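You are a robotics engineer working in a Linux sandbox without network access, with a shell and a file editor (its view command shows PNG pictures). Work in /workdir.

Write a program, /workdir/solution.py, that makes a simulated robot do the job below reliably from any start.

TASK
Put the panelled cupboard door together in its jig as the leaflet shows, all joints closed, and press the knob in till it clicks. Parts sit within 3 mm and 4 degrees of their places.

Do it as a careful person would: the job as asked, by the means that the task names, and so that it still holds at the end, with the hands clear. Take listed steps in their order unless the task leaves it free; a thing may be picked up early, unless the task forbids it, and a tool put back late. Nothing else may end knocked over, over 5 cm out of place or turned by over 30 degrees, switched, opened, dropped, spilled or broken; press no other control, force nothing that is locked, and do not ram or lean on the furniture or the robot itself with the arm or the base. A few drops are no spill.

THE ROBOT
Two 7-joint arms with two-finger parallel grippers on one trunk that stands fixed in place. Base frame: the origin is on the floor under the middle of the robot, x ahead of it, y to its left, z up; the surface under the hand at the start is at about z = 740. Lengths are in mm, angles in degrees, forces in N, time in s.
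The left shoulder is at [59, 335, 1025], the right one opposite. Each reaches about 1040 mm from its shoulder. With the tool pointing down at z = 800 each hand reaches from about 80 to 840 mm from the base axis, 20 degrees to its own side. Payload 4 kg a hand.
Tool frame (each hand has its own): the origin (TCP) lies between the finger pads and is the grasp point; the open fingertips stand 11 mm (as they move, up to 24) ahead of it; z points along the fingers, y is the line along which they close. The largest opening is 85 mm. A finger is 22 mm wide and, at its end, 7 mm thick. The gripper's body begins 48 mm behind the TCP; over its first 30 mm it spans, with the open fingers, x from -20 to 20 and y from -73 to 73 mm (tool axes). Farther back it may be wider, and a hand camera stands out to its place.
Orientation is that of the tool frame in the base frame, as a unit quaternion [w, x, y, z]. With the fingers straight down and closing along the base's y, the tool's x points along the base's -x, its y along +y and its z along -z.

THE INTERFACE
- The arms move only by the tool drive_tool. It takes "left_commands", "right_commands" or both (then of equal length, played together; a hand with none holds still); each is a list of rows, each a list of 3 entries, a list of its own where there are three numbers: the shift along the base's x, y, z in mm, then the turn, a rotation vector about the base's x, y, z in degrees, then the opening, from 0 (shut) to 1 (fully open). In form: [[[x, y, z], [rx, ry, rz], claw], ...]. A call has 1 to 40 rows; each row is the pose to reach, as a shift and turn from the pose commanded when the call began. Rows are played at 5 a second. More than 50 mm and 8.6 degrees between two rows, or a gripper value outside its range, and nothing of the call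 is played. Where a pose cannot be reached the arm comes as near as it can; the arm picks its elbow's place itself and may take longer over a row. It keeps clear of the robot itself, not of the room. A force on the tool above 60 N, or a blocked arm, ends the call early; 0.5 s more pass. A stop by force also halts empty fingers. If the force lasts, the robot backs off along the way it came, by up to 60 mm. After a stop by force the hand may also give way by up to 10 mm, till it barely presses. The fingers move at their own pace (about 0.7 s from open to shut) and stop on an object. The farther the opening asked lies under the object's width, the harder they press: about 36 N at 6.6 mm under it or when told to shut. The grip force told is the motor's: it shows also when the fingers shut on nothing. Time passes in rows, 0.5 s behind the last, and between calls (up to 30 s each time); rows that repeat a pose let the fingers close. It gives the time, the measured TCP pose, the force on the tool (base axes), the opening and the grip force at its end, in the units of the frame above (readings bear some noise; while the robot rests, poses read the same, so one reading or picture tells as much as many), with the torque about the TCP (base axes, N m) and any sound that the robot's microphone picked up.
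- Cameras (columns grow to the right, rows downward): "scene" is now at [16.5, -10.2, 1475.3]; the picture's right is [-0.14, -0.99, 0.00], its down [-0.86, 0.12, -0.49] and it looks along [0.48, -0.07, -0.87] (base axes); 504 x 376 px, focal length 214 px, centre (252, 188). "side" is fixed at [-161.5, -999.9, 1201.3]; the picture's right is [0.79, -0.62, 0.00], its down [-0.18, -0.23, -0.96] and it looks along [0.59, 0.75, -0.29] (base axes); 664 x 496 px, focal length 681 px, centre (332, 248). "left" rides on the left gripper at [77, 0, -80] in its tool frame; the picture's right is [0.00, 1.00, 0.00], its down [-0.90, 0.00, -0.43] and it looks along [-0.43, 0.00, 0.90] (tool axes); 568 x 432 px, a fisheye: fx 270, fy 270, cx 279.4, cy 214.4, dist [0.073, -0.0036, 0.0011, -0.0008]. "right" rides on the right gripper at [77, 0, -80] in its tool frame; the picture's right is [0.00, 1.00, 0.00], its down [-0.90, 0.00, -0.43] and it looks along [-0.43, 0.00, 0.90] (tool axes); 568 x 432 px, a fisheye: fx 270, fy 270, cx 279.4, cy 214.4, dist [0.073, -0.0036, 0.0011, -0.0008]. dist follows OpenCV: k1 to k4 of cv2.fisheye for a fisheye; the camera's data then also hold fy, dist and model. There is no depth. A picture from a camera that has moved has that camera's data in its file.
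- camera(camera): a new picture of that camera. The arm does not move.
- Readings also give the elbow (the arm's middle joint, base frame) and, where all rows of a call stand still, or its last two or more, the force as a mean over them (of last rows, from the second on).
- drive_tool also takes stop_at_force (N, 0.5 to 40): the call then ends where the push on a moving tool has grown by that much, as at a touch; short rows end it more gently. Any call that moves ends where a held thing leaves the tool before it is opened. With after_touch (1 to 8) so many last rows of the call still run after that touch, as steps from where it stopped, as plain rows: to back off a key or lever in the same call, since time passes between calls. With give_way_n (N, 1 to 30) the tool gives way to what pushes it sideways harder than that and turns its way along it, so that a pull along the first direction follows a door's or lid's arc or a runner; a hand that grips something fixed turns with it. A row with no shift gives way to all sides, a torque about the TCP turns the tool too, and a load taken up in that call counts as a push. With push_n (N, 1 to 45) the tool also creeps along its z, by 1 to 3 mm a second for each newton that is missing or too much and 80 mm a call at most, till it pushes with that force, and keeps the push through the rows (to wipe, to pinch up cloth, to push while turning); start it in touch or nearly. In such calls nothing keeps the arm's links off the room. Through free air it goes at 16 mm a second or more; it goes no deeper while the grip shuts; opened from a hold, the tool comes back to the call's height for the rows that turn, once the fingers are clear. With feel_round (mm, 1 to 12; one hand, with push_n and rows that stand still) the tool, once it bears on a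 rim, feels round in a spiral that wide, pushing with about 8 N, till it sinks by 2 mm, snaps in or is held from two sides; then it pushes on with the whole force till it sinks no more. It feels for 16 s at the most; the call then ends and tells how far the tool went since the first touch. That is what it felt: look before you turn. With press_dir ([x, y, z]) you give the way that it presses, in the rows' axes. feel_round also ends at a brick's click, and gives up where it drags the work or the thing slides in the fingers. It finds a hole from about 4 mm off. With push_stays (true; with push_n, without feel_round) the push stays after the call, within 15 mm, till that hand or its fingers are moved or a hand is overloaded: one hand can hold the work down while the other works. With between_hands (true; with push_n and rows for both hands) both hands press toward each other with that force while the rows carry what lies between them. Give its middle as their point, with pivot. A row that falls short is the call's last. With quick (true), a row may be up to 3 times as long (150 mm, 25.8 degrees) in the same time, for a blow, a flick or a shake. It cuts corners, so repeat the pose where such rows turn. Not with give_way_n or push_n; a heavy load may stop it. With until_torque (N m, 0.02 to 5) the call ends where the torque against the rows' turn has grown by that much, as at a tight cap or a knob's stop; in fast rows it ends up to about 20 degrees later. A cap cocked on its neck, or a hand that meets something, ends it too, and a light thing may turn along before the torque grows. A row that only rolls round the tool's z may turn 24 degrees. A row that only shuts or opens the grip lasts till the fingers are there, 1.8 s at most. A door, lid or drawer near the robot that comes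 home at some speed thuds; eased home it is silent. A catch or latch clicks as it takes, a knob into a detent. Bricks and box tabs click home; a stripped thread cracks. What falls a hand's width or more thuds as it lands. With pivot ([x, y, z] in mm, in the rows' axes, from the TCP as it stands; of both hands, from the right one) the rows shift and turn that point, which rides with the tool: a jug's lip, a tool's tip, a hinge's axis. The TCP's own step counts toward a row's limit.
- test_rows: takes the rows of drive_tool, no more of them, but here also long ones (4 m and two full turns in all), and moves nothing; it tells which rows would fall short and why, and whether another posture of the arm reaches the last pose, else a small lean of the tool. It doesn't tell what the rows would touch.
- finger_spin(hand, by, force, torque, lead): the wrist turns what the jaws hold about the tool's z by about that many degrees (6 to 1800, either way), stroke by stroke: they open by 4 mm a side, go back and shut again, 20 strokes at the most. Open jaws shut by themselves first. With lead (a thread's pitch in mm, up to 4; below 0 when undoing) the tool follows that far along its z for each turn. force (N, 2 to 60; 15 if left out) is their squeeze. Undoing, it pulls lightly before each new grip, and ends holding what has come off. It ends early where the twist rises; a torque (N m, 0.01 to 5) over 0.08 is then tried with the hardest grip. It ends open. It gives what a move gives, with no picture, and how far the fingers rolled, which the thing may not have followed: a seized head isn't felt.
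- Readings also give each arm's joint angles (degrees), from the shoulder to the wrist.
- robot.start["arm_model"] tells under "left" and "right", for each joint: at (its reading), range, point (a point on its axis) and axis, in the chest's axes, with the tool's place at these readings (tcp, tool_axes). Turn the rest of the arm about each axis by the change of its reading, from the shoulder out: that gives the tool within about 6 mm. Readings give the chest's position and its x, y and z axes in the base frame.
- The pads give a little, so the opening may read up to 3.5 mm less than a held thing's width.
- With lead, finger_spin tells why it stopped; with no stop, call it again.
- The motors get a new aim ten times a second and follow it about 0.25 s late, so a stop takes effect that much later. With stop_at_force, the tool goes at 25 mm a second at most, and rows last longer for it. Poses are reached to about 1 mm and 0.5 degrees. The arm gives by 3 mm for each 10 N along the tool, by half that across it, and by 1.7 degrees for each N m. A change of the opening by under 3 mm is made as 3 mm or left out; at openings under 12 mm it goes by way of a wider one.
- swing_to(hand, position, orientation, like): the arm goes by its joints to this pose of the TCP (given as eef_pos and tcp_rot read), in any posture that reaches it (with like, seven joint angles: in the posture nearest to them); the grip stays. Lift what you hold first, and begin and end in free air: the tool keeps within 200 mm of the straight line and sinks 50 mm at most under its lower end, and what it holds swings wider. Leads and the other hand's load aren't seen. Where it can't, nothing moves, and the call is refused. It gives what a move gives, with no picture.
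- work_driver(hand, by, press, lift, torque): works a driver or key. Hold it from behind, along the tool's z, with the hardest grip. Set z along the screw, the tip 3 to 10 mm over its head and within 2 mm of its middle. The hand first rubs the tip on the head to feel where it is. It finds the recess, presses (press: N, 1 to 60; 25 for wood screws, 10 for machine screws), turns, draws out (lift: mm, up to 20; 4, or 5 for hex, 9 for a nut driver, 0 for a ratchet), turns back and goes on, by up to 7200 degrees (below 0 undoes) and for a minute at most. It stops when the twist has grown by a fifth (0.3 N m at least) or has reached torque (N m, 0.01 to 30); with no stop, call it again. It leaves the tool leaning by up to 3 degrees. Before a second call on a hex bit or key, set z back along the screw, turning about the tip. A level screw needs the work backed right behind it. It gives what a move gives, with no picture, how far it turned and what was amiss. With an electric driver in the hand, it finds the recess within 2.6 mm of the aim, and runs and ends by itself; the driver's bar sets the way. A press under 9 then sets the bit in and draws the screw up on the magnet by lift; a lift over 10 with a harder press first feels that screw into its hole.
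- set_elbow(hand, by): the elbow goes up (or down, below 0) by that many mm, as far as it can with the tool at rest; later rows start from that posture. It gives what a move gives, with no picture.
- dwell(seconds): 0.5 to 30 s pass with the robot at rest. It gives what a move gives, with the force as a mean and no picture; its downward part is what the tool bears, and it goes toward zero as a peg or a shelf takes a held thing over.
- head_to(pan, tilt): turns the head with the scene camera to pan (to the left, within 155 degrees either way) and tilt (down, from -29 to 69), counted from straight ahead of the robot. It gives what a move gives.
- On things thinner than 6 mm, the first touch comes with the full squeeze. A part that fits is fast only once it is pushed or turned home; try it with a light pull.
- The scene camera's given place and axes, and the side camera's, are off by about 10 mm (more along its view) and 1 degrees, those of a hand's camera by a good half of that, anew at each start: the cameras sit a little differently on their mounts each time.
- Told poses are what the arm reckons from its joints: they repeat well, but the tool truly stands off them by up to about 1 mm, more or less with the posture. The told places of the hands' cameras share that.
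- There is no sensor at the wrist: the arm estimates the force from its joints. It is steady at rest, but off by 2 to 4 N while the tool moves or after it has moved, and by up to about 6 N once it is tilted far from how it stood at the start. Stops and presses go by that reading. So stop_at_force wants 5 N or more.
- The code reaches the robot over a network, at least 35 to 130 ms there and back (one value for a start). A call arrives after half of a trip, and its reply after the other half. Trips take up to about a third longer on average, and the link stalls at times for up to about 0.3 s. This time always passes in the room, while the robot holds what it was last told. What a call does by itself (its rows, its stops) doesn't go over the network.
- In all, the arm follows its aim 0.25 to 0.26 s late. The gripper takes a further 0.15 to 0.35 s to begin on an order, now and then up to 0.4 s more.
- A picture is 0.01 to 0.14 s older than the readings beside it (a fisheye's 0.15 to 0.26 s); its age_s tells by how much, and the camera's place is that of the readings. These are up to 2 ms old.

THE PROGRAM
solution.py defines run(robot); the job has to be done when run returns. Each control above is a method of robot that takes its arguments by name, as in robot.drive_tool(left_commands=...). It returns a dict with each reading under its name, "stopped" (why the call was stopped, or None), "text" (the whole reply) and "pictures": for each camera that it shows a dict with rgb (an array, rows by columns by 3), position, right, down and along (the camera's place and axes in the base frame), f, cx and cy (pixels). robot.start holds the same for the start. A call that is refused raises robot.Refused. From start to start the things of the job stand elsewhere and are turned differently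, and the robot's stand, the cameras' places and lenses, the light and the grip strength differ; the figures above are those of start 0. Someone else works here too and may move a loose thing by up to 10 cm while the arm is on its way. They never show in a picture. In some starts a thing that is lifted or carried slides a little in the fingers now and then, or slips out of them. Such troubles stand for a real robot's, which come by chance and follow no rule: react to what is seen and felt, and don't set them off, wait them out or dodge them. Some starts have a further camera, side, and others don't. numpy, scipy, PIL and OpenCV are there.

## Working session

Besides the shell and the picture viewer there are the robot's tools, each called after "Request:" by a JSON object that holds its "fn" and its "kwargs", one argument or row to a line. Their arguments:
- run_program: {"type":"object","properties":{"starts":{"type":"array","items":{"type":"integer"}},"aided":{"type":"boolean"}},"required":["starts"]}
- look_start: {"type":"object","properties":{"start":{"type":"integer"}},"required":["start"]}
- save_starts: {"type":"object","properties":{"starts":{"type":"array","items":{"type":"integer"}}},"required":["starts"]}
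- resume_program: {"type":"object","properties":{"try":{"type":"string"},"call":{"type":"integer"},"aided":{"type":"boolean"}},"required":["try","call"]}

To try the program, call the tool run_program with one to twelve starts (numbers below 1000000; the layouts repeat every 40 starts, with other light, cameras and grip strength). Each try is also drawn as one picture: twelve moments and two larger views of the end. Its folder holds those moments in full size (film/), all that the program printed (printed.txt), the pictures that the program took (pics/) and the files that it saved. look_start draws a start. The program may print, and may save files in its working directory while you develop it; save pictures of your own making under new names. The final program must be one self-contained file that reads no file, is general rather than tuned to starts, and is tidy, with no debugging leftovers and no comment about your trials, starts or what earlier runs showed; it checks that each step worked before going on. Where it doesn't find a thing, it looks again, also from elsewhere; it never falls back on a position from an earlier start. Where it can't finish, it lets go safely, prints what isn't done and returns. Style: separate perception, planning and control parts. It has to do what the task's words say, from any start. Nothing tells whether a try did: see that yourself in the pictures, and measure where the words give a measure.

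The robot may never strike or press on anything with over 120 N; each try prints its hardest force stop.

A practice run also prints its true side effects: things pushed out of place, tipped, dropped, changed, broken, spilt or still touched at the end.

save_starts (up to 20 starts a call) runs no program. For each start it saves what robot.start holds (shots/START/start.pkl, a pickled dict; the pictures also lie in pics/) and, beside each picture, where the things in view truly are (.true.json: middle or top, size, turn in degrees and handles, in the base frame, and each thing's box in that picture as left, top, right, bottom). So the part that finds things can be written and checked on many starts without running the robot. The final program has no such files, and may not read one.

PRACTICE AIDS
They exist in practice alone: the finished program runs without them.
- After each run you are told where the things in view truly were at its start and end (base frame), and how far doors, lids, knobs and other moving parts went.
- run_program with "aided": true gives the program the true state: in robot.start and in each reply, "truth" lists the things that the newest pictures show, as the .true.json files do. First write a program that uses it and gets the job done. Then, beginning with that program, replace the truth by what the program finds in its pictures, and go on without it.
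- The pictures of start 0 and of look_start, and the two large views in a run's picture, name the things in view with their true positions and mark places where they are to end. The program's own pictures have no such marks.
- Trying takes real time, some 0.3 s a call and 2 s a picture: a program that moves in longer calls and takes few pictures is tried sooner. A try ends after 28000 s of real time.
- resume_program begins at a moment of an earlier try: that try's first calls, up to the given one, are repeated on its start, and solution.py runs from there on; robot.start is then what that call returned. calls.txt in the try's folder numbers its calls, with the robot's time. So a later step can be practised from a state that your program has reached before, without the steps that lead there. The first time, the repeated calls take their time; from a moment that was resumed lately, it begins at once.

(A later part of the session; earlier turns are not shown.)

```bash
cd /workdir && cat src/p1_geometry.py src/p3_planning.py
```

```text
"""Assemble the panelled cupboard door in its jig and press the knob in.

Sections: geometry and models, perception, planning, control, the job.
Lengths are in mm, angles in degrees, forces in N.  Poses are 4 x 4 matrices.
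"""
import itertools
from contextlib import suppress
from functools import lru_cache

import cv2
import numpy as np
from scipy import ndimage
from scipy.spatial import ConvexHull
from scipy.spatial.transform import Rotation

# =============================================================================
# Geometry and models
# =============================================================================

X, Y, Z = np.eye(3)


class Trouble(Exception):
    """A step did not work out."""


def unit(v):
    v = np.asarray(v, float)
    return v / (np.linalg.norm(v, axis=-1, keepdims=True) + 1e-12)


def pose(rotation, position=(0, 0, 0)):
    T = np.eye(4)
    T[:3, :3], T[:3, 3] = rotation, position
    return T


def frame(x, z, position=(0, 0, 0)):
    """The pose with this z axis whose x axis comes nearest to the given one."""
    z = unit(z)
    y = unit(np.cross(z, x))
    return pose(np.column_stack([np.cross(y, z), y, z]), position)


def shift(vector):
    return pose(np.eye(3), vector)


def twist(six):
    return pose(Rotation.from_rotvec(np.array(six[3:], float), degrees=True).as_matrix(), six[:3])


def turn(axis, angle):
    return twist(np.r_[0, 0, 0, unit(axis) * angle])


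def inv(T):
    return pose(T[:3, :3].T, -T[:3, :3].T @ T[:3, 3])


def apply(T, points):
    return np.asarray(points, float) @ T[:3, :3].T + T[:3, 3]


def about(point, T):
    """The rotation T carried out about a point."""
    return shift(point) @ T @ shift(-np.asarray(point))


def step_between(A, B):
    """Shift and rotation vector (base axes) that take pose A to pose B."""
    return B[:3, 3] - A[:3, 3], Rotation.from_matrix(B[:3, :3] @ A[:3, :3].T).as_rotvec(degrees=True)


def distance(A, B):
    """How far two poses are apart, as (mm, degrees)."""
    return tuple(float(np.linalg.norm(v)) for v in step_between(A, B))


def between(A, B, shares):
    """Poses along the straight way from A to B."""
    move, spin = step_between(A, B)
    shares = np.asarray(shares, float)[:, None]
    poses = np.tile(np.eye(4), (len(shares), 1, 1))
    poses[:, :3, :3] = Rotation.from_rotvec(shares * spin, degrees=True).as_matrix() @ A[:3, :3]
    poses[:, :3, 3] = A[:3, 3] + shares * move
    return poses


def along_path(path, step, angle):
    """The poses of a path, at most so far apart, without its first."""
    pieces = []
    for A, B in zip(path, path[1:]):
        length, swing = distance(A, B)
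        count = max(1, int(np.ceil(max(length / step, swing / angle))))
        pieces.append(between(A, B, np.arange(1, count + 1) / count))
    return np.concatenate(pieces)


class Solid:
    """A convex piece of a thing."""

    def __init__(self, vertices, material="wood"):
        self.vertices, self.material = np.asarray(vertices, float), material
        self.hull = ConvexHull(self.vertices)
        self.planes = np.unique(self.hull.equations.round(6), axis=0)

    def edges(self):
        """Each edge as its two ends and the normals of its two faces."""
        normals = self.hull.equations[:, :3]
        for i, (corners, neighbours) in enumerate(zip(self.hull.simplices, self.hull.neighbors)):
            for k, j in enumerate(neighbours):
                if j > i and normals[i] @ normals[j] < 0.9999:
                    yield (*self.vertices[np.delete(corners, k)], normals[i], normals[j])

    def holds(self, points):
        return (points @ self.planes[:, :3].T + self.planes[:, 3]).max(1) < 0

    def hides(self, points, eye, margin=0.0):
        """Which of the points lie behind this solid as seen from the eye."""
        here = points @ self.planes[:, :3].T + self.planes[:, 3] - margin
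        there = self.planes[:, :3] @ eye + self.planes[:, 3] - margin
        share = here / (here - there + 1e-9)
        enters = np.where(here > 0, np.where(there > 0, 2, share), 0).max(1)
        leaves = np.where((there > 0) & (here <= 0), share, 1).min(1)
        return enters < leaves


def block(xs, ys, zs, chamfer=0.0, material="wood"):
    corners = np.array(list(itertools.product(xs, ys, zs)), float)
    inward = np.sign(corners.mean(0) - corners) * chamfer
    return Solid(np.concatenate([corners + inward * (1 - axis) for axis in (X, Y, Z)]), material)


def turned(profile):
    """A solid of revolution about x, from (x, radius) pairs."""
    angles = np.radians(np.arange(0, 360, 15))
    return Solid([(x, r * np.cos(a), r * np.sin(a)) for x, r in profile for a in angles])


def span(half, middle=0.0):
    return middle - half, middle + half


class Shape:
    """Solids for seeing a thing, and boxes (low corner, high corner) for keeping clear of it."""

    def __init__(self, solids, boxes=None, spacing=4.0, rings=(), has_edges=True):
        self.solids = solids
        if boxes is None:
            boxes = [(s.vertices.min(0), s.vertices.max(0)) for s in solids]
        self.boxes = np.array(boxes, float)
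        self.radius = max(np.linalg.norm(s.vertices, axis=1).max() for s in solids)
        self.skin = np.concatenate([box_skin(low, high, 9.0) for low, high in self.boxes])
        if has_edges:
            rows = [self.sample(solid, spacing) for solid in solids] + list(rings)
            self.points, self.tangents, self.left, self.right = np.concatenate(rows).transpose(1, 0, 2)
            bend = (self.left * self.right).sum(1)
            self.creases = (bend < 0.3) | (bend > 0.99999)

    def sample(self, solid, spacing):
        """Points on the outer edges of a solid, with their tangents and face normals."""
        rows = []
        for a, b, left, right in solid.edges():
            length = np.linalg.norm(b - a)
            count = max(1, round(length / spacing)) if length > 1.5 else 0
            rows += [(a + (b - a) * (k + 0.5) / count, unit(b - a), left, right) for k in range(count)]
        rows = np.array(rows)
        point, left, right = rows[:, 0], rows[:, 2], rows[:, 3]
        keep = np.ones(len(rows), bool)
        for other in self.solids:
            if other is not solid and other.material == solid.material:
                for probe in (unit(left - right), unit(right - left), left, right):
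                    keep &= ~other.holds(point + 0.3 * probe - 0.02 * (left + right))
        return rows[keep]


def box_skin(low, high, spacing):
    """Points that cover the surface of a box."""
    axes = [np.linspace(a, b, int(np.ceil((b - a) / spacing)) + 1) for a, b in zip(low, high)]
    points = np.stack(np.meshgrid(*axes), -1).reshape(-1, 3)
    return points[(np.isclose(points, low) | np.isclose(points, high)).any(1)]


def ring(centre, radius, up):
    """Edge samples round the mouth of a hole that is bored along z."""
    angles = np.radians(np.arange(0, 360, 18))
    return np.array([(np.add(centre, radius * np.array([np.cos(a), np.sin(a), 0])),
                      (-np.sin(a), np.cos(a), 0), up, up) for a in angles], float)


class Body:
    """A thing of some shape at some pose."""

    def __init__(self, kind, T, shape=None):
        self.kind, self.T = kind, T
        self.shape = shape or SHAPES[kind]

    @property
    def position(self):
        return self.T[:3, 3]

    def at(self, T):
        return Body(self.kind, T, self.shape)


# Stiles and rails have x along their length, y across it toward the groove, z through their
# thickness.  A panel has x across, y upward.  The knob has x from its head toward its pin.
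WIDTH, THICKNESS = 36.0, 20.0
STILE_LENGTH, RAIL_LENGTH, RAIL_PITCH = 300.0, 110.0, 132.0
GROOVE_WIDTH, GROOVE_DEPTH = 7.6, 6.0
TENON_LENGTH, TENON_WIDTH, TENON_THICKNESS = 18.0, 23.7, 6.4
PANEL_WIDTH, PANEL_HEIGHT, PANEL_EDGE = 106.0, 121.0, 6.0
FIELD_WIDTH, FIELD_HEIGHT, FIELD_THICKNESS = 69.0, 86.0, 14.0
HOLE_PLACE, HOLE_RADIUS = np.array([66.0, -3.0, THICKNESS / 2]), 3.7
HEAD_RADIUS, HEAD_BACK, COLLAR, PIN_TIP = 14.4, -10.5, 19.7, 31.5
PLATE, JIG_TOP = 11.4, 37.2
RACK_FLOOR, RACK_TOP, RACK_PITCH = 8.0, 21.8, 70.0
EASED = 0.15  # the bars' arrises are eased, so that their outlines look this much smaller


def grooved_bar(length, grooves):
    xs, edge, face = span(length / 2 - EASED), WIDTH / 2 - EASED, THICKNESS / 2 - EASED
    core = (-edge + GROOVE_DEPTH * (grooves > 1), edge - GROOVE_DEPTH * (grooves > 0))
    return [block(xs, span(edge), (GROOVE_WIDTH / 2, face)),
            block(xs, span(edge), (-face, -GROOVE_WIDTH / 2)),
            block(xs, core, span(GROOVE_WIDTH / 2))]


def stile_shape(grooves, drilled=False):
    half = np.array([STILE_LENGTH, WIDTH, THICKNESS]) / 2
    return Shape(grooved_bar(STILE_LENGTH, grooves), [(-half, half)], 5.0,
                 [ring(HOLE_PLACE, HOLE_RADIUS, Z)] * drilled)


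def rail_shape(grooves):
    half = np.array([RAIL_LENGTH, WIDTH, THICKNESS]) / 2
    tenons = np.array([half[0] + TENON_LENGTH - EASED, TENON_WIDTH / 2, TENON_THICKNESS / 2])
    ends = [block(xs, span(tenons[1]), span(tenons[2]), 0.8)
            for xs in ((half[0] - 1.5, tenons[0]), (-tenons[0], 1.5 - half[0]))]
    return Shape(grooved_bar(RAIL_LENGTH, grooves) + ends, [(-half, half), (-tenons, tenons)], 3.0)


def panel_shape():
    """A panel's edges are rounded: only its outline is sharp, and that looks a little small."""
    tongue, field = np.array([[PANEL_WIDTH, PANEL_HEIGHT, PANEL_EDGE], [FIELD_WIDTH, FIELD_HEIGHT, FIELD_THICKNESS]]) / 2
    shape = Shape([block(*map(span, tongue - (1.2, 1.1, 0))), block(*map(span, field), 2.6)], [(-tongue, tongue), (-field, field)])
    shape.creases[:] = False
    return shape


def knob_shape():
    return Shape([turned([(HEAD_BACK, 5.5), (-7.9, 12), (0, HEAD_RADIUS), (3.9, 13.1), (8.9, 7)]),
                  turned([(7.9, 7), (13.8, 7)]), turned([(13.8, 7), (17.9, 9.3), (COLLAR, 9.3)]),
                  turned([(COLLAR - 1, 3.7), (PIN_TIP - 1.5, 3.7), (PIN_TIP, 2.4)])], spacing=2.0)


def jig_shape():
    """The jig has its origin on the bench, under the middle of the door, and y along the door."""
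    solids, zs = [block(span(44.8), span(171.8), (0, PLATE - 1.2), 0.0, "steel")], (PLATE - 1.4, JIG_TOP)
    for end in (-1, 1):
        solids.append(block(span(10.4), span(8.6, 159.5 * end), zs, 3.3))
        solids += [block(span(11.65, 22.25 * side), span(39.05, 129.15 * end), zs, 3.3) for side in (-1, 1)]
    return Shape(solids)


def rack_shape():
    slot = RACK_PITCH / 2
    parts = [span(55), span(slot - 3.55), (slot + 3.55, 55), (-55, -slot - 3.55)]
    heights = [(0, RACK_FLOOR)] + [(RACK_FLOOR, RACK_TOP)] * 3
    return Shape([block(xs, span(60), zs) for xs, zs in zip(parts, heights)])


def shelf_shape():
    """The shelf behind the jig, from the foot of its front edge, with room for the leaflet that leans on it."""
    solids = [block((0, 210), span(250), (62, 78))] + [block((10.4, 190), span(8.6, y), (0, 62)) for y in (-230, 230)]
    leaflet = [((x, -212, low), (210, 212, high)) for x, low, high in ((22, 78, 160), (73, 160, 250), (129, 250, 350))]
    return Shape(solids, [(s.vertices.min(0), s.vertices.max(0)) for s in solids] + leaflet, 10.0)


def obstacle(kind, T, xs, ys, zs):
    return Body(kind, T, Shape([block(xs, ys, zs)], has_edges=False))


def make_shapes():
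    return {"stile": stile_shape(0), "plain stile": stile_shape(1), "drilled stile": stile_shape(1, True),
            "rail": rail_shape(0), "end rail": rail_shape(1), "middle rail": rail_shape(2),
            "panel": panel_shape(), "knob": knob_shape(), "jig": jig_shape(), "rack": rack_shape(),
            "shelf": shelf_shape()}


SHAPES = make_shapes()
BENCH = 740.0
BRINK = 277.0  # how far the bench's front edge lies before the middle of the jig


class Scene:
    """What stands where: the jig, things that are not to be touched, loose parts, and the door so far."""

    def __init__(self):
        self.jig = self.rack = None
        self.furniture, self.clutter, self.loose, self.door = [], [], [], {}
        self.bench = obstacle("bench", shift(Z * BENCH), (0, 1400), span(1400), (-200, 0))

    def standing(self):
        return [body for body in (self.jig, self.rack) if body] + self.furniture + list(self.door.values())

    def things(self, without=None):
        return self.standing() + [body for body in self.loose if body is not without]

    def obstacles(self, without=None):
        return [self.bench] + self.clutter + self.things(without)


FULL_GAP = 85.0
CAMERA = frame(Y, (-0.43, 0, 0.90), (77, 0, -80))
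DOWN = frame(-X, -Z)


def fingertip(gap):
    """How far the fingertips stand ahead of the TCP: the linkage moves them out as it shuts."""
    return np.sqrt(57.5 ** 2 - (gap / 2 - 5.5) ** 2) - 33.0


def finger_boxes(gap):
    tip, inner, boxes = fingertip(gap), gap / 2, []
    for half_x, (y0, y1), (z0, z1) in (
            (11, (inner, inner + 7.5), (tip - 7, tip)),
            (11, (inner, inner + 11), (tip - 20, tip - 7)),
            (11, (inner, inner + 14), (tip - 39, tip - 20)),
            (17, (inner, inner + 33), (tip - 60, tip - 39)),
            (20, (min(inner, 14), 58 + gap * 0.18), (-108, tip - 60))):
        boxes += [((-half_x, y0, z0), (half_x, y1, z1)), ((-half_x, -y1, z0), (half_x, -y0, z1))]
    return boxes


PALM_BOXES = [((-32, -38, -100), (32, 38, -70)), ((-38, -38, -200), (38, 38, -100)),
              ((-60, -22, -130), (-30, 22, -80)), ((30, -46, -195), (84, 46, -125))]
LENS_BOX = ((38, -22, -128), (102, 22, -76))


@lru_cache(maxsize=None)
def hand_shape(gap, own_view=False):
    """The gripper in its tool frame; a hand's own camera does not see its housing."""
    boxes = finger_boxes(gap) + PALM_BOXES[:3]
    if not own_view:
        boxes += [PALM_BOXES[3], LENS_BOX, ((-44, -44, -350), (44, 44, -200))]
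    return Shape([block(*zip(low, high)) for low, high in boxes], has_edges=False)


# =============================================================================
# Planning
# =============================================================================

# ---- What an arm reaches -----------------------------------------------------

LEFT, RIGHT = 1, -1
SHOULDER = np.array([60.0, 335.0, 1025.0])
UPPER_ARM, FOREARM, WRIST_TO_TCP = 420.8, 314.4, 309.4
REACH = 731.0
JOINT_LIMITS = np.array([168, 120, 168, 141, 168, 113, 168])
BENT_WRIST = 14.0  # a swing cannot end with the wrist straighter than this
SWIVELS, BENDS = np.array(list(itertools.product(range(-40, 81, 15), (1, -1))), float).T


def shoulder(side):
    return SHOULDER * (1, side, 1)


def wrists(poses):
    return poses[..., :3, 3] - WRIST_TO_TCP * poses[..., :3, 2]


def signed_angle(a, b, axis):
    return np.degrees(np.arctan2((np.cross(a, b) * axis).sum(-1), (a * b).sum(-1)))


def postures(side, poses):
    """Joint angles for each pose, swivel of the elbow and bend of the wrist, and how far each wrist is out."""
    mirror = np.array([1.0, side, 1.0])
    along, across = (poses[:, None, :3, 2] * mirror), -side * poses[:, None, :3, 1] * mirror
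< truncated lines 382-821 >
..."""A way to take a part: the hand, its grip and opening, and how the part stands when gripped."""

    def __init__(self, side, grip, stance, opening, cost):
        self.side, self.grip, self.stance, self.opening, self.cost = side, grip, stance, opening, cost

    def tool(self, part):
        return part.T @ self.stance @ self.grip.T

    def lift(self, part):
        """Straight up; a standing panel is drawn out along its own height."""
        up = (part.T @ self.stance)[:3, 1]
        return PANEL_LIFT * up * np.sign(up[2]) if part.kind == "panel" and abs(up[2]) > 0.9 else LIFT * Z


def stances(part):
    """Other poses, with their costs, that come to the same or that the part takes up freely."""
    if part.kind == "knob":
        level = turn(X, signed_angle(part.T[:3, 2], Z - part.T[2, 0] * part.T[:3, 0], part.T[:3, 0]))
        return [(level @ roll, 0.0) for roll in KNOB_ROLLS]
    if part.kind == "panel" and abs(part.T[2, 1]) > 0.9:
        foot = -Y * np.sign(part.T[2, 1]) * PANEL_HEIGHT / 2
        return [(about(foot, turn(X, lean)), 0.3 * abs(lean)) for lean in (0, -2, 2)]
    return [(np.eye(4), 0.0)]


def hand_room(poses, gaps, fixed):
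    """The clearance of the hand at each of the poses, with its own opening at each."""
    room = np.zeros(len(poses))
    for gap in set(gaps):
        room[gaps == gap] = clearance(poses[gaps == gap], hand_boxes(gap), fixed, 6.0)
    return room


def picks(part, fixed, rough=True):
    """All ways to take a part from where it is, the best first."""
    grips = [grip for grip in grips_of(part.kind) if rough or not grip.rough]
    options = [Pick(None, grip, stance, 0, cost + grip.cost) for stance, cost in stances(part) for grip in grips]
    options = [option for option in options if option.tool(part)[2, 2] < -0.25]
    if not options:
        return []
    tools, widths = np.array([o.tool(part) for o in options]), np.array([o.grip.width for o in options])
    lifts = [np.array([shift(1.5 * Z + share * o.lift(part)) for o in options]) @ tools for share in (0, 0.5, 1)]
    efforts = {side: np.maximum(strain(side, tools), strain(side, lifts[-1])) for side in (LEFT, RIGHT)}
    left = np.flatnonzero(np.isfinite(np.minimum(*efforts.values())))
    left = left[hand_room(tools[left], widths[left], fixed) > 1.2]
    found = []
    for spare, extra in ((16, 0.0), (9, 0.8), (6, 2.5)):
        room = np.min([hand_room(poses[left], widths[left] + spare, fixed) for poses in lifts], axis=0)
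        for k, gap in zip(left[room > 1.5], room[room > 1.5]):
            option, cost = options[k], options[k].cost + extra + excess(-gap, -4, 4)
            found += [Pick(side, option.grip, option.stance, widths[k] + spare, cost + effort[k])
                      for side, effort in efforts.items() if np.isfinite(effort[k])]
        left = left[room <= 1.5]
    return sorted(found, key=lambda pick: pick.cost)


def release_gap(grip):
    return grip.width + (10 if grip.width < FIELD_WIDTH else 6)


def placing_cost(side, grip, goal, way, travel, fixed):
    """How awkward it is to bring a gripped part to a goal along a way, and to let go there."""
    tool = goal @ grip.T
    if tool[2, 2] > 0.05:
        return np.inf
    coming, leaving = sweep(tool, -way * (travel + HOVER + 6), 25), sweep(tool, -tool[:3, 2] * RETREAT, 28)
    cost = strain(side, np.concatenate([coming, leaving])).max()
    if not np.isfinite(cost):
        return np.inf
    room = min(clearance(coming, hand_boxes(grip.width), fixed).min(),
               clearance(leaving, hand_boxes(release_gap(grip)), fixed).min())
    return cost + excess(-room, -4, 4) + 0.5 * (tool[2, 0] > 0.3) if room > 1.2 else np.inf


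def placings(side, grips, slot, goal, fixed):
    """For each grip that allows it, the least cost of seating the part and the symmetry to use."""
    found = {}
    for grip in grips:
        options = [(placing_cost(side, grip, goal @ symmetry, slot.way, slot.travel, fixed), k)
                   for k, symmetry in enumerate(SYMMETRIES[slot.kind])]
        cost, k = min(options)
        if np.isfinite(cost):
            found[grip] = cost, SYMMETRIES[slot.kind][k]
    return found


class Plan:
    """How a part gets into its slot; with a meeting pose it changes hands there."""

    def __init__(self, part, slot, pick, grip, symmetry, cost, meeting=None):
        self.part, self.slot, self.pick, self.grip = part, slot, pick, grip
        self.symmetry, self.cost, self.meeting = symmetry, cost, meeting

    def delivery(self, jig):
        """The tool pose to which the first hand brings the part."""
        before_slot = shift(-self.slot.way * self.slot.travel) @ jig.T @ self.slot.T @ self.symmetry
        return (before_slot if self.meeting is None else self.meeting) @ self.pick.grip.T


def direct_plans(part, slot, goal, options, fixed):
    plans = []
    for side in (LEFT, RIGHT):
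        mine = [pick for pick in options if pick.side == side]
        ends = placings(side, {pick.grip for pick in mine}, slot, goal, fixed)
        plans += [Plan(part, slot, pick, pick.grip, ends[pick.grip][1], pick.cost + ends[pick.grip][0])
                  for pick in mine if pick.grip in ends]
    return sorted(plans, key=lambda plan: plan.cost)


MEETINGS = np.array([shift(place) @ turn(Z, yaw) @ turn(X, roll)
                     for place in ((-150, 0, 170), (-150, 0, 230), (-200, 0, 260), (-170, 110, 240), (-170, -110, 240))
                     for yaw in range(0, 360, 30) for roll in range(0, 360, 15)])


@lru_cache(maxsize=None)
def hands_apart(first, second):
    """Whether one hand can come to its grip, and the other leave its own, with both on the part."""
    for mover, stayer in ((first, second), (second, first)):
        still = Boxes([Body("hand", stayer.T, hand_shape(round(stayer.width)))])
        if clearance(sweep(mover.T, -mover.T[:3, 2] * RETREAT, 28), hand_boxes(mover.width + 22), still).min() < 8:
            return False
    return True


def handover_plans(part, slot, goal, options, fixed, most=4):
    """Plans in which the other hand takes the part over in the air before the jig."""
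    meetings = shift((goal[0, 3], 0, BENCH)) @ MEETINGS
    grips = [grip for grip in grips_of(part.kind) if not grip.rough and grip.width <= WIDTH]
    ends = {side: placings(side, grips, slot, goal, fixed) for side in (LEFT, RIGHT)}
    pairs = [(pick.cost + 2 * grip.cost + cost, pick, grip, symmetry)
             for pick in options[:120] for grip, (cost, symmetry) in ends[-pick.side].items()]
    plans = []
    for cost, pick, grip, symmetry in sorted(pairs, key=lambda pair: pair[0]):
        if len(plans) >= 3 * most:
            break
        if not hands_apart(pick.grip, grip):
            continue
        giver, taker = meetings @ pick.grip.T, meetings @ grip.T
        spread = pick.side * (wrists(giver) - wrists(taker))[:, 1]
        swing = Rotation.from_matrix(giver[:, :3, :3] @ pick.tool(part)[:3, :3].T).magnitude()
        costs = (strain(pick.side, giver) + strain(-pick.side, taker) + excess(-spread, -380, 120) + 0.3 * swing
                 + excess(giver[:, 2, 2], -0.55, 0.3) + excess(taker[:, 2, 2], -0.55, 0.3) + (meetings[:, 2, 3] - BENCH - 170) / 200)
        for k in np.argsort(costs)[:12]:
            if np.isfinite(costs[k]) and min(
                    clearance([giver[k], taker[k]], hand_boxes(FULL_GAP), fixed).min(),
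                    clearance(meetings[k], part_boxes(part), fixed)[0]) > 22:
                plans.append(Plan(part, slot, pick, grip, symmetry, cost + costs[k] + 1, meetings[k]))
                break
    return sorted(plans, key=lambda plan: plan.cost)[:most]


def plans_for(part, slot, goal, fixed, passing=False):
    """Ways to get a part into its slot, the best first; a stile may change hands, with passing any bar or panel."""
    options = picks(part, fixed, rough=False)
    plans = direct_plans(part, slot, goal, options, fixed)
    if options and part.kind != "knob" and (passing or not plans and part.kind.endswith("stile")):
        plans += handover_plans(part, slot, goal, options, fixed)
    return sorted(plans, key=lambda plan: plan.cost)


def best_pairs(costs):
    """Of all (part, slot) pairs, those that leave like parts their easier slots; the easiest first."""
    def in_all(pair):
        part, slot = pair
        return costs[pair] + sum(cost for (p, s), cost in costs.items()
                                 if s.kind == slot.kind and p is not part and s is not slot)

    return sorted((pair for pair in costs if in_all(pair) <= min(in_all(p) for p in costs if p[1].kind == pair[1].kind)),
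                  key=costs.get)


def engaged(part, slot, jig):
    """Whether a part stands in its slot, home or not."""
    for symmetry in SYMMETRIES[slot.kind]:
        move, spin = step_between(jig.T @ slot.T @ symmetry, part.T)
        short = -move @ slot.way
        if -4 < short < slot.travel - 2 and np.linalg.norm(move + short * slot.way) < 4 and np.linalg.norm(spin) < 12:
            return True
    return False


def press_points(slot, jig):
    """Places on top of a seated part at which it is pressed home."""
    skin = apply(jig.T @ slot.T, SHAPES[slot.kind].skin)
    top = np.r_[skin.mean(0)[:2], skin[:, 2].max()]
    return [top + place * jig.T[:3, 1] for place in ((-70, 70, -70) if slot.kind.endswith("stile") else (0,))]


def pokes(point, jig, rise, fixed):
    """Ways (cost, side, tool pose) to put the shut fingertips on a point from this high above, the best first."""
    found = []
    for side, tilt, flip in itertools.product((LEFT, RIGHT), range(-45, 46, 15), (HALF_TURNS[0], HALF_TURNS[3])):
        tool = pinch(point, -Z, jig.T[:3, 0], tilt, 0) @ flip
        tool = tool @ shift(11 * X * np.sign(tool[2, 0]) * bool(tilt))
        coming = sweep(tool, Z * rise, 25)
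        cost = strain(side, coming).max() + (tilt / 30) ** 2
        if np.isfinite(cost) and clearance(coming, hand_boxes(0), fixed).min() > 2:
            found.append((cost, side, tool))
    return sorted(found, key=lambda way: way[0])


def braces(stile, side, presser, fixed):
    """Ways (cost, side, tool pose) to hold the top stile while the other hand, at this pose, presses the knob."""
    other, opened = Boxes([Body("hand", presser, hand_shape(40))]), hand_boxes(THICKNESS + 14)
    found = []
    for place, tilt, flip in itertools.product(range(-135, 136, 15), range(-60, 61, 15), (HALF_TURNS[0], HALF_TURNS[3])):
        tool = stile.T @ pinch((place, 6, 0), Y, Z, tilt, THICKNESS) @ flip
        coming = sweep(tool, -tool[:3, 2] * RETREAT, 28)
        cost = strain(side, coming).max() + abs(place - HOLE_PLACE[0]) / 40 + (tilt / 50) ** 2
        if np.isfinite(cost) and clearance(coming, opened, other).min() > 10 and clearance(coming, opened, fixed).min() > 3:
            found.append((cost, side, tool))
    return sorted(found, key=lambda way: way[0])


CLAMP_WIDTH = THICKNESS + COLLAR - HEAD_BACK


def clamps(stile, fixed):
    """Ways (cost, side, tool pose) to span the knob's head and the back of its stile with the jaws, the best first."""
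    middle, found = HOLE_PLACE + Z * (CLAMP_WIDTH / 2 - THICKNESS + 0.5), []
    for side, tilt, flip in itertools.product((LEFT, RIGHT), range(-60, 61, 15), (HALF_TURNS[0], HALF_TURNS[3])):
        tool = stile.T @ pinch(middle, Y, Z, tilt, CLAMP_WIDTH) @ shift(9 * Z) @ flip
        coming = sweep(tool, -tool[:3, 2] * RETREAT, 28)
        cost = strain(side, coming).max() + (tilt / 50) ** 2
        if np.isfinite(cost) and clearance(coming, hand_boxes(CLAMP_WIDTH + 18), fixed).min() > 3:
            found.append((cost, side, tool))
    return sorted(found, key=lambda way: way[0])


# ---- Laying a part down where it is handier ----------------------------------

def free_spots(part, jig, fixed):
    """Roomy places on the bench about the jig where the part could lie: a few for each way it may point."""
    rest = KNOB_LYING if part.kind == "knob" else shift(Z * (BENCH + part.shape.boxes[:, 1, 2].max()))
    origin = jig.position * (1, 1, 0)
    places = origin + np.array(list(itertools.product(range(-240, 60, 25), range(-330, 400, 25), [0])))
    spots = []
    for yaw in range(0, 360, 30):
        poses = np.array([shift(place) for place in places]) @ turn(Z, yaw) @ rest
        nearest = places[:, 0] + apply(turn(Z, yaw), part.shape.skin)[:, 0].min()
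        room = clearance(shift(Z * 0.5) @ poses, part_boxes(part), fixed, cap=70)
        worth = room / 35 - (np.linalg.norm(places[:, :2] - (480, 0), axis=1) / 230) ** 2
        worth[(room < 14) | (nearest < origin[0] - BRINK + (60 if part.kind == "knob" else 15))] = -np.inf
        for _ in range(3):
            k = worth.argmax()
            if np.isfinite(worth[k]):
                spots.append((worth[k], poses[k]))
                worth[np.linalg.norm(places - places[k], axis=1) < 110] = -np.inf
    return sorted(spots, key=lambda spot: -spot[0])


def empty_rack_slots(part, scene):
    if part.kind != "panel" or not scene.rack:
        return []
    others = [body for body in scene.loose if body is not part]
    return [(2.0, panel.T) for panel in racked_panels(scene.rack)
            if all(np.linalg.norm(body.position - panel.position) > 45 for body in others)]


def resting_ways(part):
    """The moves of a lying part after which it rests at the same spot: rolled, turned over, or a bar on its edge."""
    if part.kind in ("knob", "panel"):
        return SYMMETRIES[part.kind]
    return HALF_TURNS[:2] + [shift(Z * (WIDTH - THICKNESS) / 2) @ turn(X, angle) for angle in (-90, 90)]


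def best_laying(part, options, spot, fixed):
    """The pick, and the part's pose at the spot, with which it is laid there most easily."""
    best = (np.inf, None, None)
    for pick in options:
        if pick.cost >= best[0]:
            break
        for way in resting_ways(part):
            tool = spot @ way @ pick.grip.T
            if tool[2, 2] < -0.5 and abs(tool[2, 1]) < 0.3:
                cost = pick.cost + placing_cost(pick.side, pick.grip, shift(Z) @ spot @ way, -Z, 20, fixed)
                if cost < best[0]:
                    best = (cost, pick, spot @ way)
    return best


def shifts_for(part, options, scene, onward, bound=np.inf):
    """Ways (cost, pick, new pose) to lay a part where the rest, as onward(pose) tells it, costs less than the bound."""
    others = [body for body in scene.obstacles(part) if body is not scene.bench]
    fixed, found = Boxes(scene.obstacles(part)), []
    for worth, spot in empty_rack_slots(part, scene) + free_spots(part, scene.jig, Boxes(others)):
        cost, pick, goal = best_laying(part, options[:30], spot, fixed)
        rest = onward(goal) if pick else np.inf
        if rest < bound:
            found.append((cost - worth + 2 * rest, pick, goal))
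            if len(found) >= 8 and min(option[0] for option in found) < options[0].cost + 1:
                break
    return sorted(found, key=lambda option: option[0])
```

```bash
cd /workdir && pkill -f mock.py; sed -n 1,250p src/p3_planning.py
```

```text
# =============================================================================
# Planning
# =============================================================================

# ---- What an arm reaches -----------------------------------------------------

LEFT, RIGHT = 1, -1
SHOULDER = np.array([60.0, 335.0, 1025.0])
UPPER_ARM, FOREARM, WRIST_TO_TCP = 420.8, 314.4, 309.4
REACH = 731.0
JOINT_LIMITS = np.array([168, 120, 168, 141, 168, 113, 168])
BENT_WRIST = 14.0  # a swing cannot end with the wrist straighter than this
SWIVELS, BENDS = np.array(list(itertools.product(range(-40, 81, 15), (1, -1))), float).T


def shoulder(side):
    return SHOULDER * (1, side, 1)


def wrists(poses):
    return poses[..., :3, 3] - WRIST_TO_TCP * poses[..., :3, 2]


def signed_angle(a, b, axis):
    return np.degrees(np.arctan2((np.cross(a, b) * axis).sum(-1), (a * b).sum(-1)))


def postures(side, poses):
    """Joint angles for each pose, swivel of the elbow and bend of the wrist, and how far each wrist is out."""
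    mirror = np.array([1.0, side, 1.0])
    along, across = (poses[:, None, :3, 2] * mirror), -side * poses[:, None, :3, 1] * mirror
    wrist = (wrists(poses) * mirror - SHOULDER)[:, None]
    reach, line = np.linalg.norm(wrist, axis=-1, keepdims=True), unit(wrist)
    foot = (UPPER_ARM ** 2 - FOREARM ** 2 + reach ** 2) / (2 * reach)
    up, angles = unit(Z - line[..., 2:] * line), np.radians(SWIVELS)[:, None]
    elbow = foot * line + np.sqrt(np.maximum(UPPER_ARM ** 2 - foot ** 2, 1)) * (
        np.cos(angles) * up + np.sin(angles) * np.cross(up, line))
    upper, fore = unit(elbow), unit(wrist - elbow)
    second, fourth = unit(np.cross(Z, upper)), unit(np.cross(upper, fore))
    sixth = unit(np.cross(fore, along)) * BENDS[:, None]
    joints = [(Y, second, -Z), (Z, upper, second), (second, fourth, upper), (upper, fore, fourth),
              (fourth, sixth, fore), (fore, along, sixth), (sixth, across, along)]
    return np.stack([signed_angle(*joint) for joint in joints], -1), reach[:, 0, 0]


def excess(value, start, scale):
    return (np.maximum(value - start, 0) / scale) ** 2


def strains(side, poses):
    """How awkward each pose is in each posture; infinite where it is out of reach."""
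    joints, reach = postures(side, poses)
    q = np.abs(joints)
    cost = (excess(reach, 690, 45)[:, None] + excess(q[..., 3], 125, 15) + excess(q[..., 5], 95, 20)
            + excess(q[..., [0, 2, 4]], 125, 40).sum(-1) + 0.6 * excess(-q[..., 5], -25, 20)
            + excess(q[..., 6], 145, 30) + 0.5 * ((SWIVELS - 20) / 50) ** 2)
    wrist = wrists(poses)
    cost += (excess(-wrist[:, 0], -260, 90) * (side * wrist[:, 1] < 330) + excess(-side * wrist[:, 1], 0, 160))[:, None]
    return np.where((reach > REACH)[:, None] | (q > JOINT_LIMITS).any(-1), np.inf, cost), joints


def strain(side, poses):
    poses = np.asarray(poses)
    return strains(side, poses.reshape(-1, 4, 4))[0].min(1).reshape(poses.shape[:-2])


def wrist_flips(a, b):
    return a[..., 5] * b[..., 5] < 0


def best_postures(side, poses, now, laden=False, later=None):
    """Postures at the first pose from which the further ones are easily reached, the best first.

    A laden wrist is loath to bend the other way, now or when it carries its load to a later pose.
    """
    cost, joints = strains(side, np.asarray(poses))
    wraps = (np.abs(np.diff(joints, axis=0)) > 150).any((0, 2))
    first = joints[0]
    cost = cost.max(0) + 5 * wraps + np.linalg.norm(first - now, axis=1) / (200 if laden else 400)
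    cost += 4 * laden * wrist_flips(first, now) + np.where(np.abs(first[:, 5]) < BENT_WRIST, np.inf, 0)
    if later is not None:
        effort, ends = strains(side, later[None])
        onward = effort + np.linalg.norm(ends - first[:, None], axis=-1) / 200 + 4 * wrist_flips(ends, first[:, None])
        cost += np.minimum(onward.min(1), 20)
    return [first[k] for k in np.argsort(cost) if np.isfinite(cost[k])]


class Chain:
    """An arm's joint axes, as the robot tells them at the start."""

    def __init__(self, model, chest, tool):
        self.at, self.tool = np.array(model["at"], float), tool
        self.points = apply(chest, model["point"])
        self.axes = unit(np.array(model["axis"]) @ chest[:3, :3].T)

    def forward(self, joints):
        """The tool's poses and the elbow's places for rows of joint angles."""
        T = np.tile(np.eye(4), (len(joints), 1, 1))
        for k, (point, axis) in enumerate(zip(self.points, self.axes)):
            if k == 3:
                elbows = T[:, :3, :3] @ point + T[:, :3, 3]
            step = np.tile(np.eye(4), (len(joints), 1, 1))
            step[:, :3, :3] = Rotation.from_rotvec(np.outer(joints[:, k] - self.at[k], axis), degrees=True).as_matrix()
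            step[:, :3, 3] = point - step[:, :3, :3] @ point
            T = T @ step
        return T @ self.tool, elbows


# ---- What a hand would meet --------------------------------------------------

class Boxes:
    """The boxes of some bodies, as arrays."""

    def __init__(self, bodies):
        bodies = list(bodies)
        corners = [body.shape.boxes for body in bodies]
        self.centres = np.concatenate([apply(body.T, c.mean(1)) for body, c in zip(bodies, corners)])
        self.axes = np.concatenate([np.tile(body.T[:3, :3], (len(c), 1, 1)) for body, c in zip(bodies, corners)])
        self.halves = np.concatenate([(c[:, 1] - c[:, 0]) / 2 for c in corners])


def clearance(poses, carried, fixed, cap=25.0):
    """For each pose, the least gap (up to the cap) between the boxes it carries and the fixed ones."""
    poses = np.asarray(poses).reshape(-1, 4, 4)
    centres = np.einsum("pij,mj->pmi", poses[:, :3, :3], carried.centres) + poses[:, None, :3, 3]
    offsets = np.einsum("pmfi,fij->pmfj", centres[:, :, None] - fixed.centres, fixed.axes)
    rough = np.linalg.norm(np.maximum(np.abs(offsets) - fixed.halves, 0), axis=-1)
    p, m, f = np.nonzero(rough < cap + np.linalg.norm(carried.halves, axis=1)[:, None])
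    own = (fixed.axes[f].transpose(0, 2, 1) @ poses[p, :3, :3] @ carried.axes[m]).transpose(0, 2, 1)
    other = np.broadcast_to(np.eye(3), own.shape)
    crossed = np.cross(own[:, :, None], other[:, None]).reshape(-1, 9, 3)
    axes = unit(np.concatenate([own, other, crossed], 1))
    gaps = (np.abs(np.einsum("nai,ni->na", axes, offsets[p, m, f]))
            - np.einsum("nai,ni->na", np.abs(axes), fixed.halves[f])
            - np.einsum("nak,nk->na", np.abs(axes @ own.transpose(0, 2, 1)), carried.halves[m]))
    gaps[np.linalg.norm(axes, axis=-1) < 0.9] = -np.inf
    least = np.full(len(poses), cap)
    np.minimum.at(least, p, gaps.max(1))
    return least


@lru_cache(maxsize=None)
def hand_boxes(gap):
    return Boxes([Body("hand", np.eye(4), hand_shape(round(gap)))])


def part_boxes(part, T=np.eye(4)):
    return Boxes([part.at(T)])


def sweep(T, way, step=12.0):
    """The poses on a straight move from T by this vector, ends included."""
    count = int(np.linalg.norm(way) / step) + 2
    return between(T, shift(way) @ T, np.linspace(0, 1, count))


# ---- Ways through free air ---------------------------------------------------

FREE_AIR = 32.0
LEVERS = np.array([11.0, 12.0, 8.0, 9.0, 5.0, 6.0, 2.5])  # about how far a degree of each joint moves a load
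TRUNK = [obstacle("robot", np.eye(4), (-200, 140), span(130), (0, 1560)),
         obstacle("robot", np.eye(4), (-200, 125), span(400), (0, 1060))]


def home(side):
    return shift((400, 480 * side, 1050)) @ turn(Z, 45 * side) @ DOWN


def within_reach(side, T):
    """The pose, drawn in toward the shoulder on the level if it is too far."""
    arm = wrists(T) - shoulder(side)
    allowed = np.sqrt(max((REACH - 2) ** 2 - arm[2] ** 2, 100 ** 2))
    return shift(-arm * (1, 1, 0) * max(1 - allowed / np.linalg.norm(arm[:2]), 0)) @ T


def way_out(side, T, carried, fixed):
    """The end of a short, clear, straight move from T into free air; T itself if it is there already."""
    room = clearance(T, carried, fixed, FREE_AIR)[0]
    best = (room, T)
    for length, direction in itertools.product((25, 50, 80, 120), (Z, -T[:3, 2], -X, unit(Z - X))):
        if best[0] >= FREE_AIR:
            break
        poses = sweep(T, direction * length, 8)
        rooms = clearance(poses, carried, fixed, FREE_AIR)
        if rooms.min() > min(room - 1.5, 12) and rooms[-1] > best[0] + 2 and np.isfinite(strain(side, poses[-1])):
            best = (rooms[-1], poses[-1])
    return best[1]


class Airway:
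    """Finds ways in joint space for one arm and what it carries."""

    def __init__(self, chain, carried, fixed, laden, random):
        self.chain, self.carried, self.fixed, self.laden, self.random = chain, carried, fixed, laden, random

    def clear(self, joints, margin):
        """Which postures leave the forearm free, and the hand as much room as margin(tool poses) asks."""
        tools, elbows = self.chain.forward(joints)
        wrist = wrists(tools)
        shares = np.linspace(0, 1, 5)[:, None, None]
        forearm = (wrist + shares * (elbows - wrist)).reshape(-1, 3)
        offsets = np.einsum("pfi,fij->pfj", forearm[:, None] - self.fixed.centres, self.fixed.axes)
        apart = np.linalg.norm(np.maximum(np.abs(offsets) - self.fixed.halves, 0), axis=-1).min(1)
        return (apart.reshape(5, -1).min(0) > 52) & (clearance(tools, self.carried, self.fixed, 20) >= margin(tools))

    def legs(self, a, b):
        """The postures from a to b; a laden wrist bends over to its other side with the other joints at rest."""
        if not (self.laden and wrist_flips(a, b)):
            return [a, b]
        crossing = np.tile(a + (b - a) * a[5] / (a[5] - b[5]), (2, 1))
        crossing[:, 5] = (BENT_WRIST + 1) * np.sign([a[5], b[5]])
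        return [a, *crossing, b]

    def find(self, start, goal, brink=None):
        """Postures to pass, start and goal among them, or None.  With a brink, the tool keeps low and behind it."""
        ends = self.chain.forward(np.array([start, goal]))[0]
        room = clearance(ends, self.carried, self.fixed)

        def margin(tools):
            places = tools[:, :3, 3]
            away = np.linalg.norm(places[:, None] - ends[:, :3, 3], axis=-1)
            wanted = np.minimum((np.maximum(room - 4, 2) + 0.12 * away).min(1), 20)
            if brink is not None:
                wanted[places[:, 0] < min(brink, ends[:, 0, 3].min() - 12)] = np.inf
                wanted[places[:, 2] > max(BENCH + 280, ends[:, 2, 3].max() + 50)] = np.inf
            return wanted

        def joined(a, b):
            legs = self.legs(a, b)
            joints = np.concatenate([np.linspace(p, q, int(np.abs(q - p) @ LEVERS / 16) + 2) for p, q in zip(legs, legs[1:])])
            return self.clear(joints[::5], margin).all() and self.clear(joints, margin).all()

        stops = [] if joined(start, goal) else self.detour(start, goal, joined, margin)
        if stops is None:
            return None
        stops = [start, *stops, goal]
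        return [start] + [q for a, b in zip(stops, stops[1:]) for q in self.legs(a, b)[1:]]

    def detour(self, start, goal, joined, margin, count=1000):
        """One or two postures by way of which start and goal are joined, or None."""
        scatter = self.random.normal(size=(count, 7)) * (25, 20, 15, 25, 20, 25, 15) * self.random.uniform(0.2, 1.3, (count, 1))
        stops = start + self.random.uniform(0, 1, (count, 1)) * (goal - start) + scatter
        stops = stops[(np.abs(stops) < JOINT_LIMITS).all(1) & (stops[:, 3] > 15) & (np.abs(stops[:, 5]) > BENT_WRIST)]
        stops = stops[self.clear(stops, lambda tools: np.maximum(margin(tools), 20))]
        lengths = np.linalg.norm((stops - start) * LEVERS, axis=1) + np.linalg.norm((goal - stops) * LEVERS, axis=1)
        lengths += 2000 * self.laden * (wrist_flips(stops, start) & wrist_flips(stops, goal))
        after_start, before_goal = [], []
        for stop in stops[np.argsort(lengths)[:120]]:
```

```bash
cd /workdir && sed -n 250,480p src/p3_planning.py
```

```text
        for stop in stops[np.argsort(lengths)[:120]]:
            first, last = joined(start, stop), joined(stop, goal)
            if first and last:
                return [stop]
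            after_start += [stop] * bool(first)
            before_goal += [stop] * bool(last)
        return next(([a, b] for a, b in itertools.product(after_start[:9], before_goal[:9]) if joined(a, b)), None)

    def bulges(self, a, b):
        """Whether the tool strays too far from a straight line for one swing between these postures."""
        places = self.chain.forward(np.linspace(a, b, 13))[0][:, :3, 3]
        bulge = np.linalg.norm(places - np.linspace(places[0], places[-1], 13), axis=1).max()
        return bulge > 120 or places[:, 2].min() < places[[0, -1], 2].min() - 25


def halfway(a, b):
    """A posture about midway between two, at which a swing may end."""
    return max((a + share * (b - a) for share in (0.5, 0.4, 0.6, 0.3, 0.7)), key=lambda q: min(abs(q[5]), BENT_WRIST))


# ---- Where to look from ------------------------------------------------------

def sphere_points(count):
    k = np.arange(count) + 0.5
    z, angle = 1 - 2 * k / count, k * np.pi * (3 - np.sqrt(5))
    return np.column_stack([np.sqrt(1 - z * z) * np.cos(angle), np.sqrt(1 - z * z) * np.sin(angle), z])


SIGHT_LINES = sphere_points(400)
AIM = inv(CAMERA @ turn(X, 9))


def bearing(azimuth, elevation):
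    """The direction toward an eye; at azimuth 0 it is on the robot's side, at 90 on the left."""
    a, e = np.radians([azimuth, elevation])
    return np.array([-np.cos(a) * np.cos(e), np.sin(a) * np.cos(e), np.sin(e)])


def survey_poses(side):
    """Tool poses from which a hand's camera looks down on its half of the bench."""
    stations = (((380, 370, 1110), 0), ((620, 330, 1080), -5), ((600, 60, 1075), -12), ((370, 90, 1110), 0))
    return [shift(np.multiply(eye, (1, side, 1))) @ turn(Y, tilt) @ turn(Z, 25 * side) @ DOWN @ shift(-CAMERA[:3, 3])
            for eye, tilt in stations]


def calibration_poses(side, jig):
    """Tool poses that show the jig from several sides, with the camera rolled differently in each."""
    poses = []
    for azimuth, elevation, yaw in ((0, 58, 25), (55, 48, 65), (25, 38, 95), (5, 58, 125), (0, 82, 175)):
        line = bearing(azimuth * side, elevation)
        poses.append(frame(turn(Z, yaw * side)[:3, 1], -line, jig.position + 30 * Z + 250 * line) @ AIM)
    return poses


def viewpoints(side, now, points, toward, away, bodies, fixed, cone=40):
    """Tool poses whose camera sees the points from about this direction and distance, with their costs."""
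    points = np.atleast_2d(points)
    focus = points.mean(0)
    lines = np.concatenate([[unit(toward)], SIGHT_LINES])
    angles = np.degrees(np.arccos(np.clip(lines @ unit(toward), -1, 1)))
    rolls = np.array([turn(Z, angle) for angle in range(0, 360, 20)])
    poses, costs = [], []
    for line, angle in zip(lines[angles < cone], angles[angles < cone]):
        blocked = np.any([hidden(points, focus + line * away, body, 0.0) for body in bodies], 0).mean()
        for stretch in (1.0, 1.35):
            poses.append(frame(X + 0.01 * Y, -line, focus + line * away * stretch) @ rolls @ AIM)
            costs += [(angle / 22) ** 2 + 7 * blocked + 3 * (stretch - 1)] * len(rolls)
    poses = np.concatenate(poses)
    swing = Rotation.from_matrix(poses[:, :3, :3] @ now[:3, :3].T).magnitude()
    costs = np.array(costs) + 0.7 * strain(side, poses) + 0.25 * swing
    order = np.argsort(costs)[:np.isfinite(costs).sum()]
    found = []
    for first in range(0, len(order), 120):
        batch = order[first:first + 120]
        for k in batch[clearance(poses[batch], hand_boxes(FULL_GAP), fixed) > 18]:
            if all(distance(poses[k], T)[1] > 25 for _, T in found):
                found.append((costs[k], poses[k]))
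        if len(found) >= 5:
            break
    return found[:5]


# ---- Grips -------------------------------------------------------------------

class Grip:
    """A place of the tool in a part's frame, the width it shuts on, and how little it is liked.

    A rough grip does not hold the part truly enough for a joint; it serves to lay it elsewhere.
    """

    def __init__(self, T, width, cost, rough=False):
        self.T, self.width, self.cost, self.rough = T, width, cost, rough


HALF_TURNS = [np.eye(4), turn(X, 180), turn(Y, 180), turn(Z, 180)]
KNOB_ROLLS = [turn(X, angle) for angle in range(0, 360, 20)]
SYMMETRIES = {"plain stile": HALF_TURNS[::2], "drilled stile": HALF_TURNS[:1], "end rail": HALF_TURNS[::2],
              "middle rail": HALF_TURNS, "panel": HALF_TURNS, "knob": KNOB_ROLLS}


def pinch(tip, approach, closing, tilt, width):
    """The tool with its fingertips at a point, tilted from the approach about the line they close along."""
    along = turn(closing, tilt)[:3, :3] @ approach
    return frame(np.cross(closing, along), along, np.asarray(tip) - fingertip(width) * along)


def bar_grips(places, tilts, liked_tilt):
    """Grips across a bar's thickness from an edge, and across its width from a face, also leaning sideways."""
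    for (place, cost), tilt in itertools.product(places, tilts):
        corner, slope = 11 * abs(np.sin(np.radians(tilt))), np.tan(np.radians(tilt))
        cost += 0.5 * ((abs(tilt) - liked_tilt) / 45) ** 2 + excess(abs(tilt), 45, 15)
        depth = WIDTH / 2 - 4 - corner
        yield Grip(pinch((place - slope * depth, -depth, 0), -Y, -Z, tilt, THICKNESS), THICKNESS, cost)
        depth = THICKNESS / 2 - 2.5 - corner
        for lean in (0, -8, 8, -15, 15):
            width, tip = WIDTH + abs(lean) / 7, (place - slope * depth, 0, 0.45 * abs(lean) - depth)
            T = about(tip, turn(X, lean)) @ pinch(tip, -Z, Y, tilt, width)
            yield Grip(T, width, cost + abs(lean) / 5, lean != 0)


def panel_grips():
    """Grips on the faces from the upper edge, and across the raised field from one face."""
    for place, tilt in itertools.product((0, -12, 12, -22, 22), range(-48, 49, 12)):
        T = pinch((place, PANEL_HEIGHT / 2 - 42, 0), -Y, Z, tilt, FIELD_THICKNESS)
        yield Grip(T, FIELD_THICKNESS, 0.5 * (tilt / 45) ** 2 + abs(place) / 60)
    for place, tilt in itertools.product((0, 20), (0, -20, 20)):
        tip = (0, place, PANEL_EDGE / 2 + 11 * abs(np.sin(np.radians(tilt))))
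        yield Grip(pinch(tip, -Z, X, tilt, FIELD_WIDTH), FIELD_WIDTH, 4 + place / 20 + abs(tilt) / 5)


def knob_grips():
    """Grips across the head, and from end to end."""
    for angle, (depth, cost) in itertools.product(range(0, 181, 15), ((8, 0), (4.5, 1.5))):
        T = pinch(depth * turn(Y, angle)[:3, 0], X, Y, angle, 2 * HEAD_RADIUS)
        yield Grip(T, 2 * HEAD_RADIUS, cost + 0.5 * ((angle - 40) / 60) ** 2, depth < 8 or angle > 50)
    length = PIN_TIP - HEAD_BACK
    for droop, tilt in itertools.product((0, 12), (0, -20, 20)):
        tip = (0, 0, 11 * abs(np.sin(np.radians(tilt))) - 7.5)
        T = shift(X * (HEAD_BACK + length / 2)) @ turn(Y, -droop) @ pinch(tip, -Z, X, tilt, length)
        yield Grip(T, length, 3 + abs(tilt) / 20, True)


@lru_cache(maxsize=None)
def grips_of(kind):
    if kind == "knob":
        basic, copies = knob_grips(), KNOB_ROLLS[:1]
    elif kind == "panel":
        basic, copies = panel_grips(), HALF_TURNS
    elif kind.endswith("stile"):
        places = [(0, 0.0), (-30, 0.4), (30, 0.4), (-72, 1.0), (72, 1.0)]
        basic, copies = bar_grips(places, (0, -20, 20, -40, 40), 0), HALF_TURNS[:2]
    else:
        places = [(12, 0.0), (-12, 0.0), (32, 0.4), (-32, 0.4), (44, 1.2), (-44, 1.2)]
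        basic, copies = bar_grips(places, (0, -15, 15, -30, 30, -45, 45, -55, 55), 45), HALF_TURNS[:2]
    return [Grip(copy @ grip.T @ flip, grip.width, grip.cost, grip.rough) for grip in basic
            for copy in copies for flip in (HALF_TURNS[0], HALF_TURNS[3])]


# ---- The door ----------------------------------------------------------------

class Slot:
    """A place in the door: the part's pose in the jig, its way in, and what guides it there."""

    def __init__(self, name, kind, T, way, travel, mates):
        self.name, self.kind, self.T, self.way, self.travel, self.mates = name, kind, T, way, travel, mates


def door_slots():
    shoulders = PLATE + WIDTH
    top = frame(Y, -X, Z * (shoulders + RAIL_LENGTH + WIDTH / 2))
    rails = ("right rail", "middle rail", "left rail")
    slots = [Slot("bottom stile", "plain stile", frame(-Y, -X, Z * (PLATE + WIDTH / 2)), -Z, JIG_TOP - PLATE, ())]
    for name, place in zip(rails, (-1, 0, 1)):
        T = frame(-Z if place > 0 else Z, -X, (0, place * RAIL_PITCH, shoulders + RAIL_LENGTH / 2))
        slots.append(Slot(name, "end rail" if place else "middle rail", T, -Z, TENON_LENGTH, ("bottom stile",)))
    for name, place, mates in (("right panel", -1, rails[:2]), ("left panel", 1, rails[1:])):
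        T = frame(-Y, -X, (0, place * RAIL_PITCH / 2, shoulders - GROOVE_DEPTH + PANEL_HEIGHT / 2))
        slots.append(Slot(name, "panel", T, -Z, GROOVE_DEPTH + RAIL_LENGTH + TENON_LENGTH, mates))
    slots.append(Slot("top stile", "drilled stile", top, -Z, TENON_LENGTH, rails))
    slots.append(Slot("knob", "knob", shift(apply(top, HOLE_PLACE) - COLLAR * X), X, PIN_TIP - COLLAR, ("top stile",)))
    return {slot.name: slot for slot in slots}


SLOTS = door_slots()
STAGES = [["bottom stile"], ["right rail", "middle rail", "left rail"], ["right panel", "left panel"],
          ["top stile"], ["knob"]]
HOVER = 5.0


def door_play(scene):
    """The jig and the door's parts, set to their true places, with the play that each has there."""
    frees = [Free(scene.jig, (0.001,) * 6)]
    for name, body in scene.door.items():
        body.T = scene.jig.T @ SLOTS[name].T
        foot = shift(np.r_[body.position[:2], BENCH + PLATE])
        frees.append(Free(body, (0.5, 0.5, 0.2, 0.1, 0.4, 0.15 if body.kind.endswith("stile") else 0.7), foot))
    return frees


def seat(slot, jig, door):
    """Where a part belongs, given where the parts that take it truly stand."""
    if slot.kind == "knob":
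        return door["top stile"].T @ inv(SLOTS["top stile"].T) @ slot.T
    T = jig.T @ slot.T
    if not slot.mates:
        return T
    if len(slot.mates) == 1:
        strayed = door[slot.mates[0]].T @ inv(jig.T @ SLOTS[slot.mates[0]].T)
        mortise = T[:3, 3] - Z * RAIL_LENGTH / 2
        return shift((apply(strayed, mortise) - mortise) * (1, 1, 0)) @ T
    mouth = np.array([RAIL_LENGTH / 2 + 8, 0, 0])
    truly = np.array([apply(door[name].T, mouth * np.sign(door[name].T[2, 0])) for name in slot.mates])
    line = truly[-1] - truly[0]
    yaw = signed_angle(jig.T[:3, 1], unit(line * (1, 1, 0)), Z)
    return pose(turn(Z, yaw)[:3, :3] @ T[:3, :3], np.r_[truly.mean(0)[:2], T[2, 3]])


# ---- Taking, passing and placing ---------------------------------------------

LIFT, PANEL_LIFT, RETREAT = 34.0, 50.0, 55.0


class Pick:
    """A way to take a part: the hand, its grip and opening, and how the part stands when gripped."""

    def __init__(self, side, grip, stance, opening, cost):
        self.side, self.grip, self.stance, self.opening, self.cost = side, grip, stance, opening, cost

    def tool(self, part):
        return part.T @ self.stance @ self.grip.T
```

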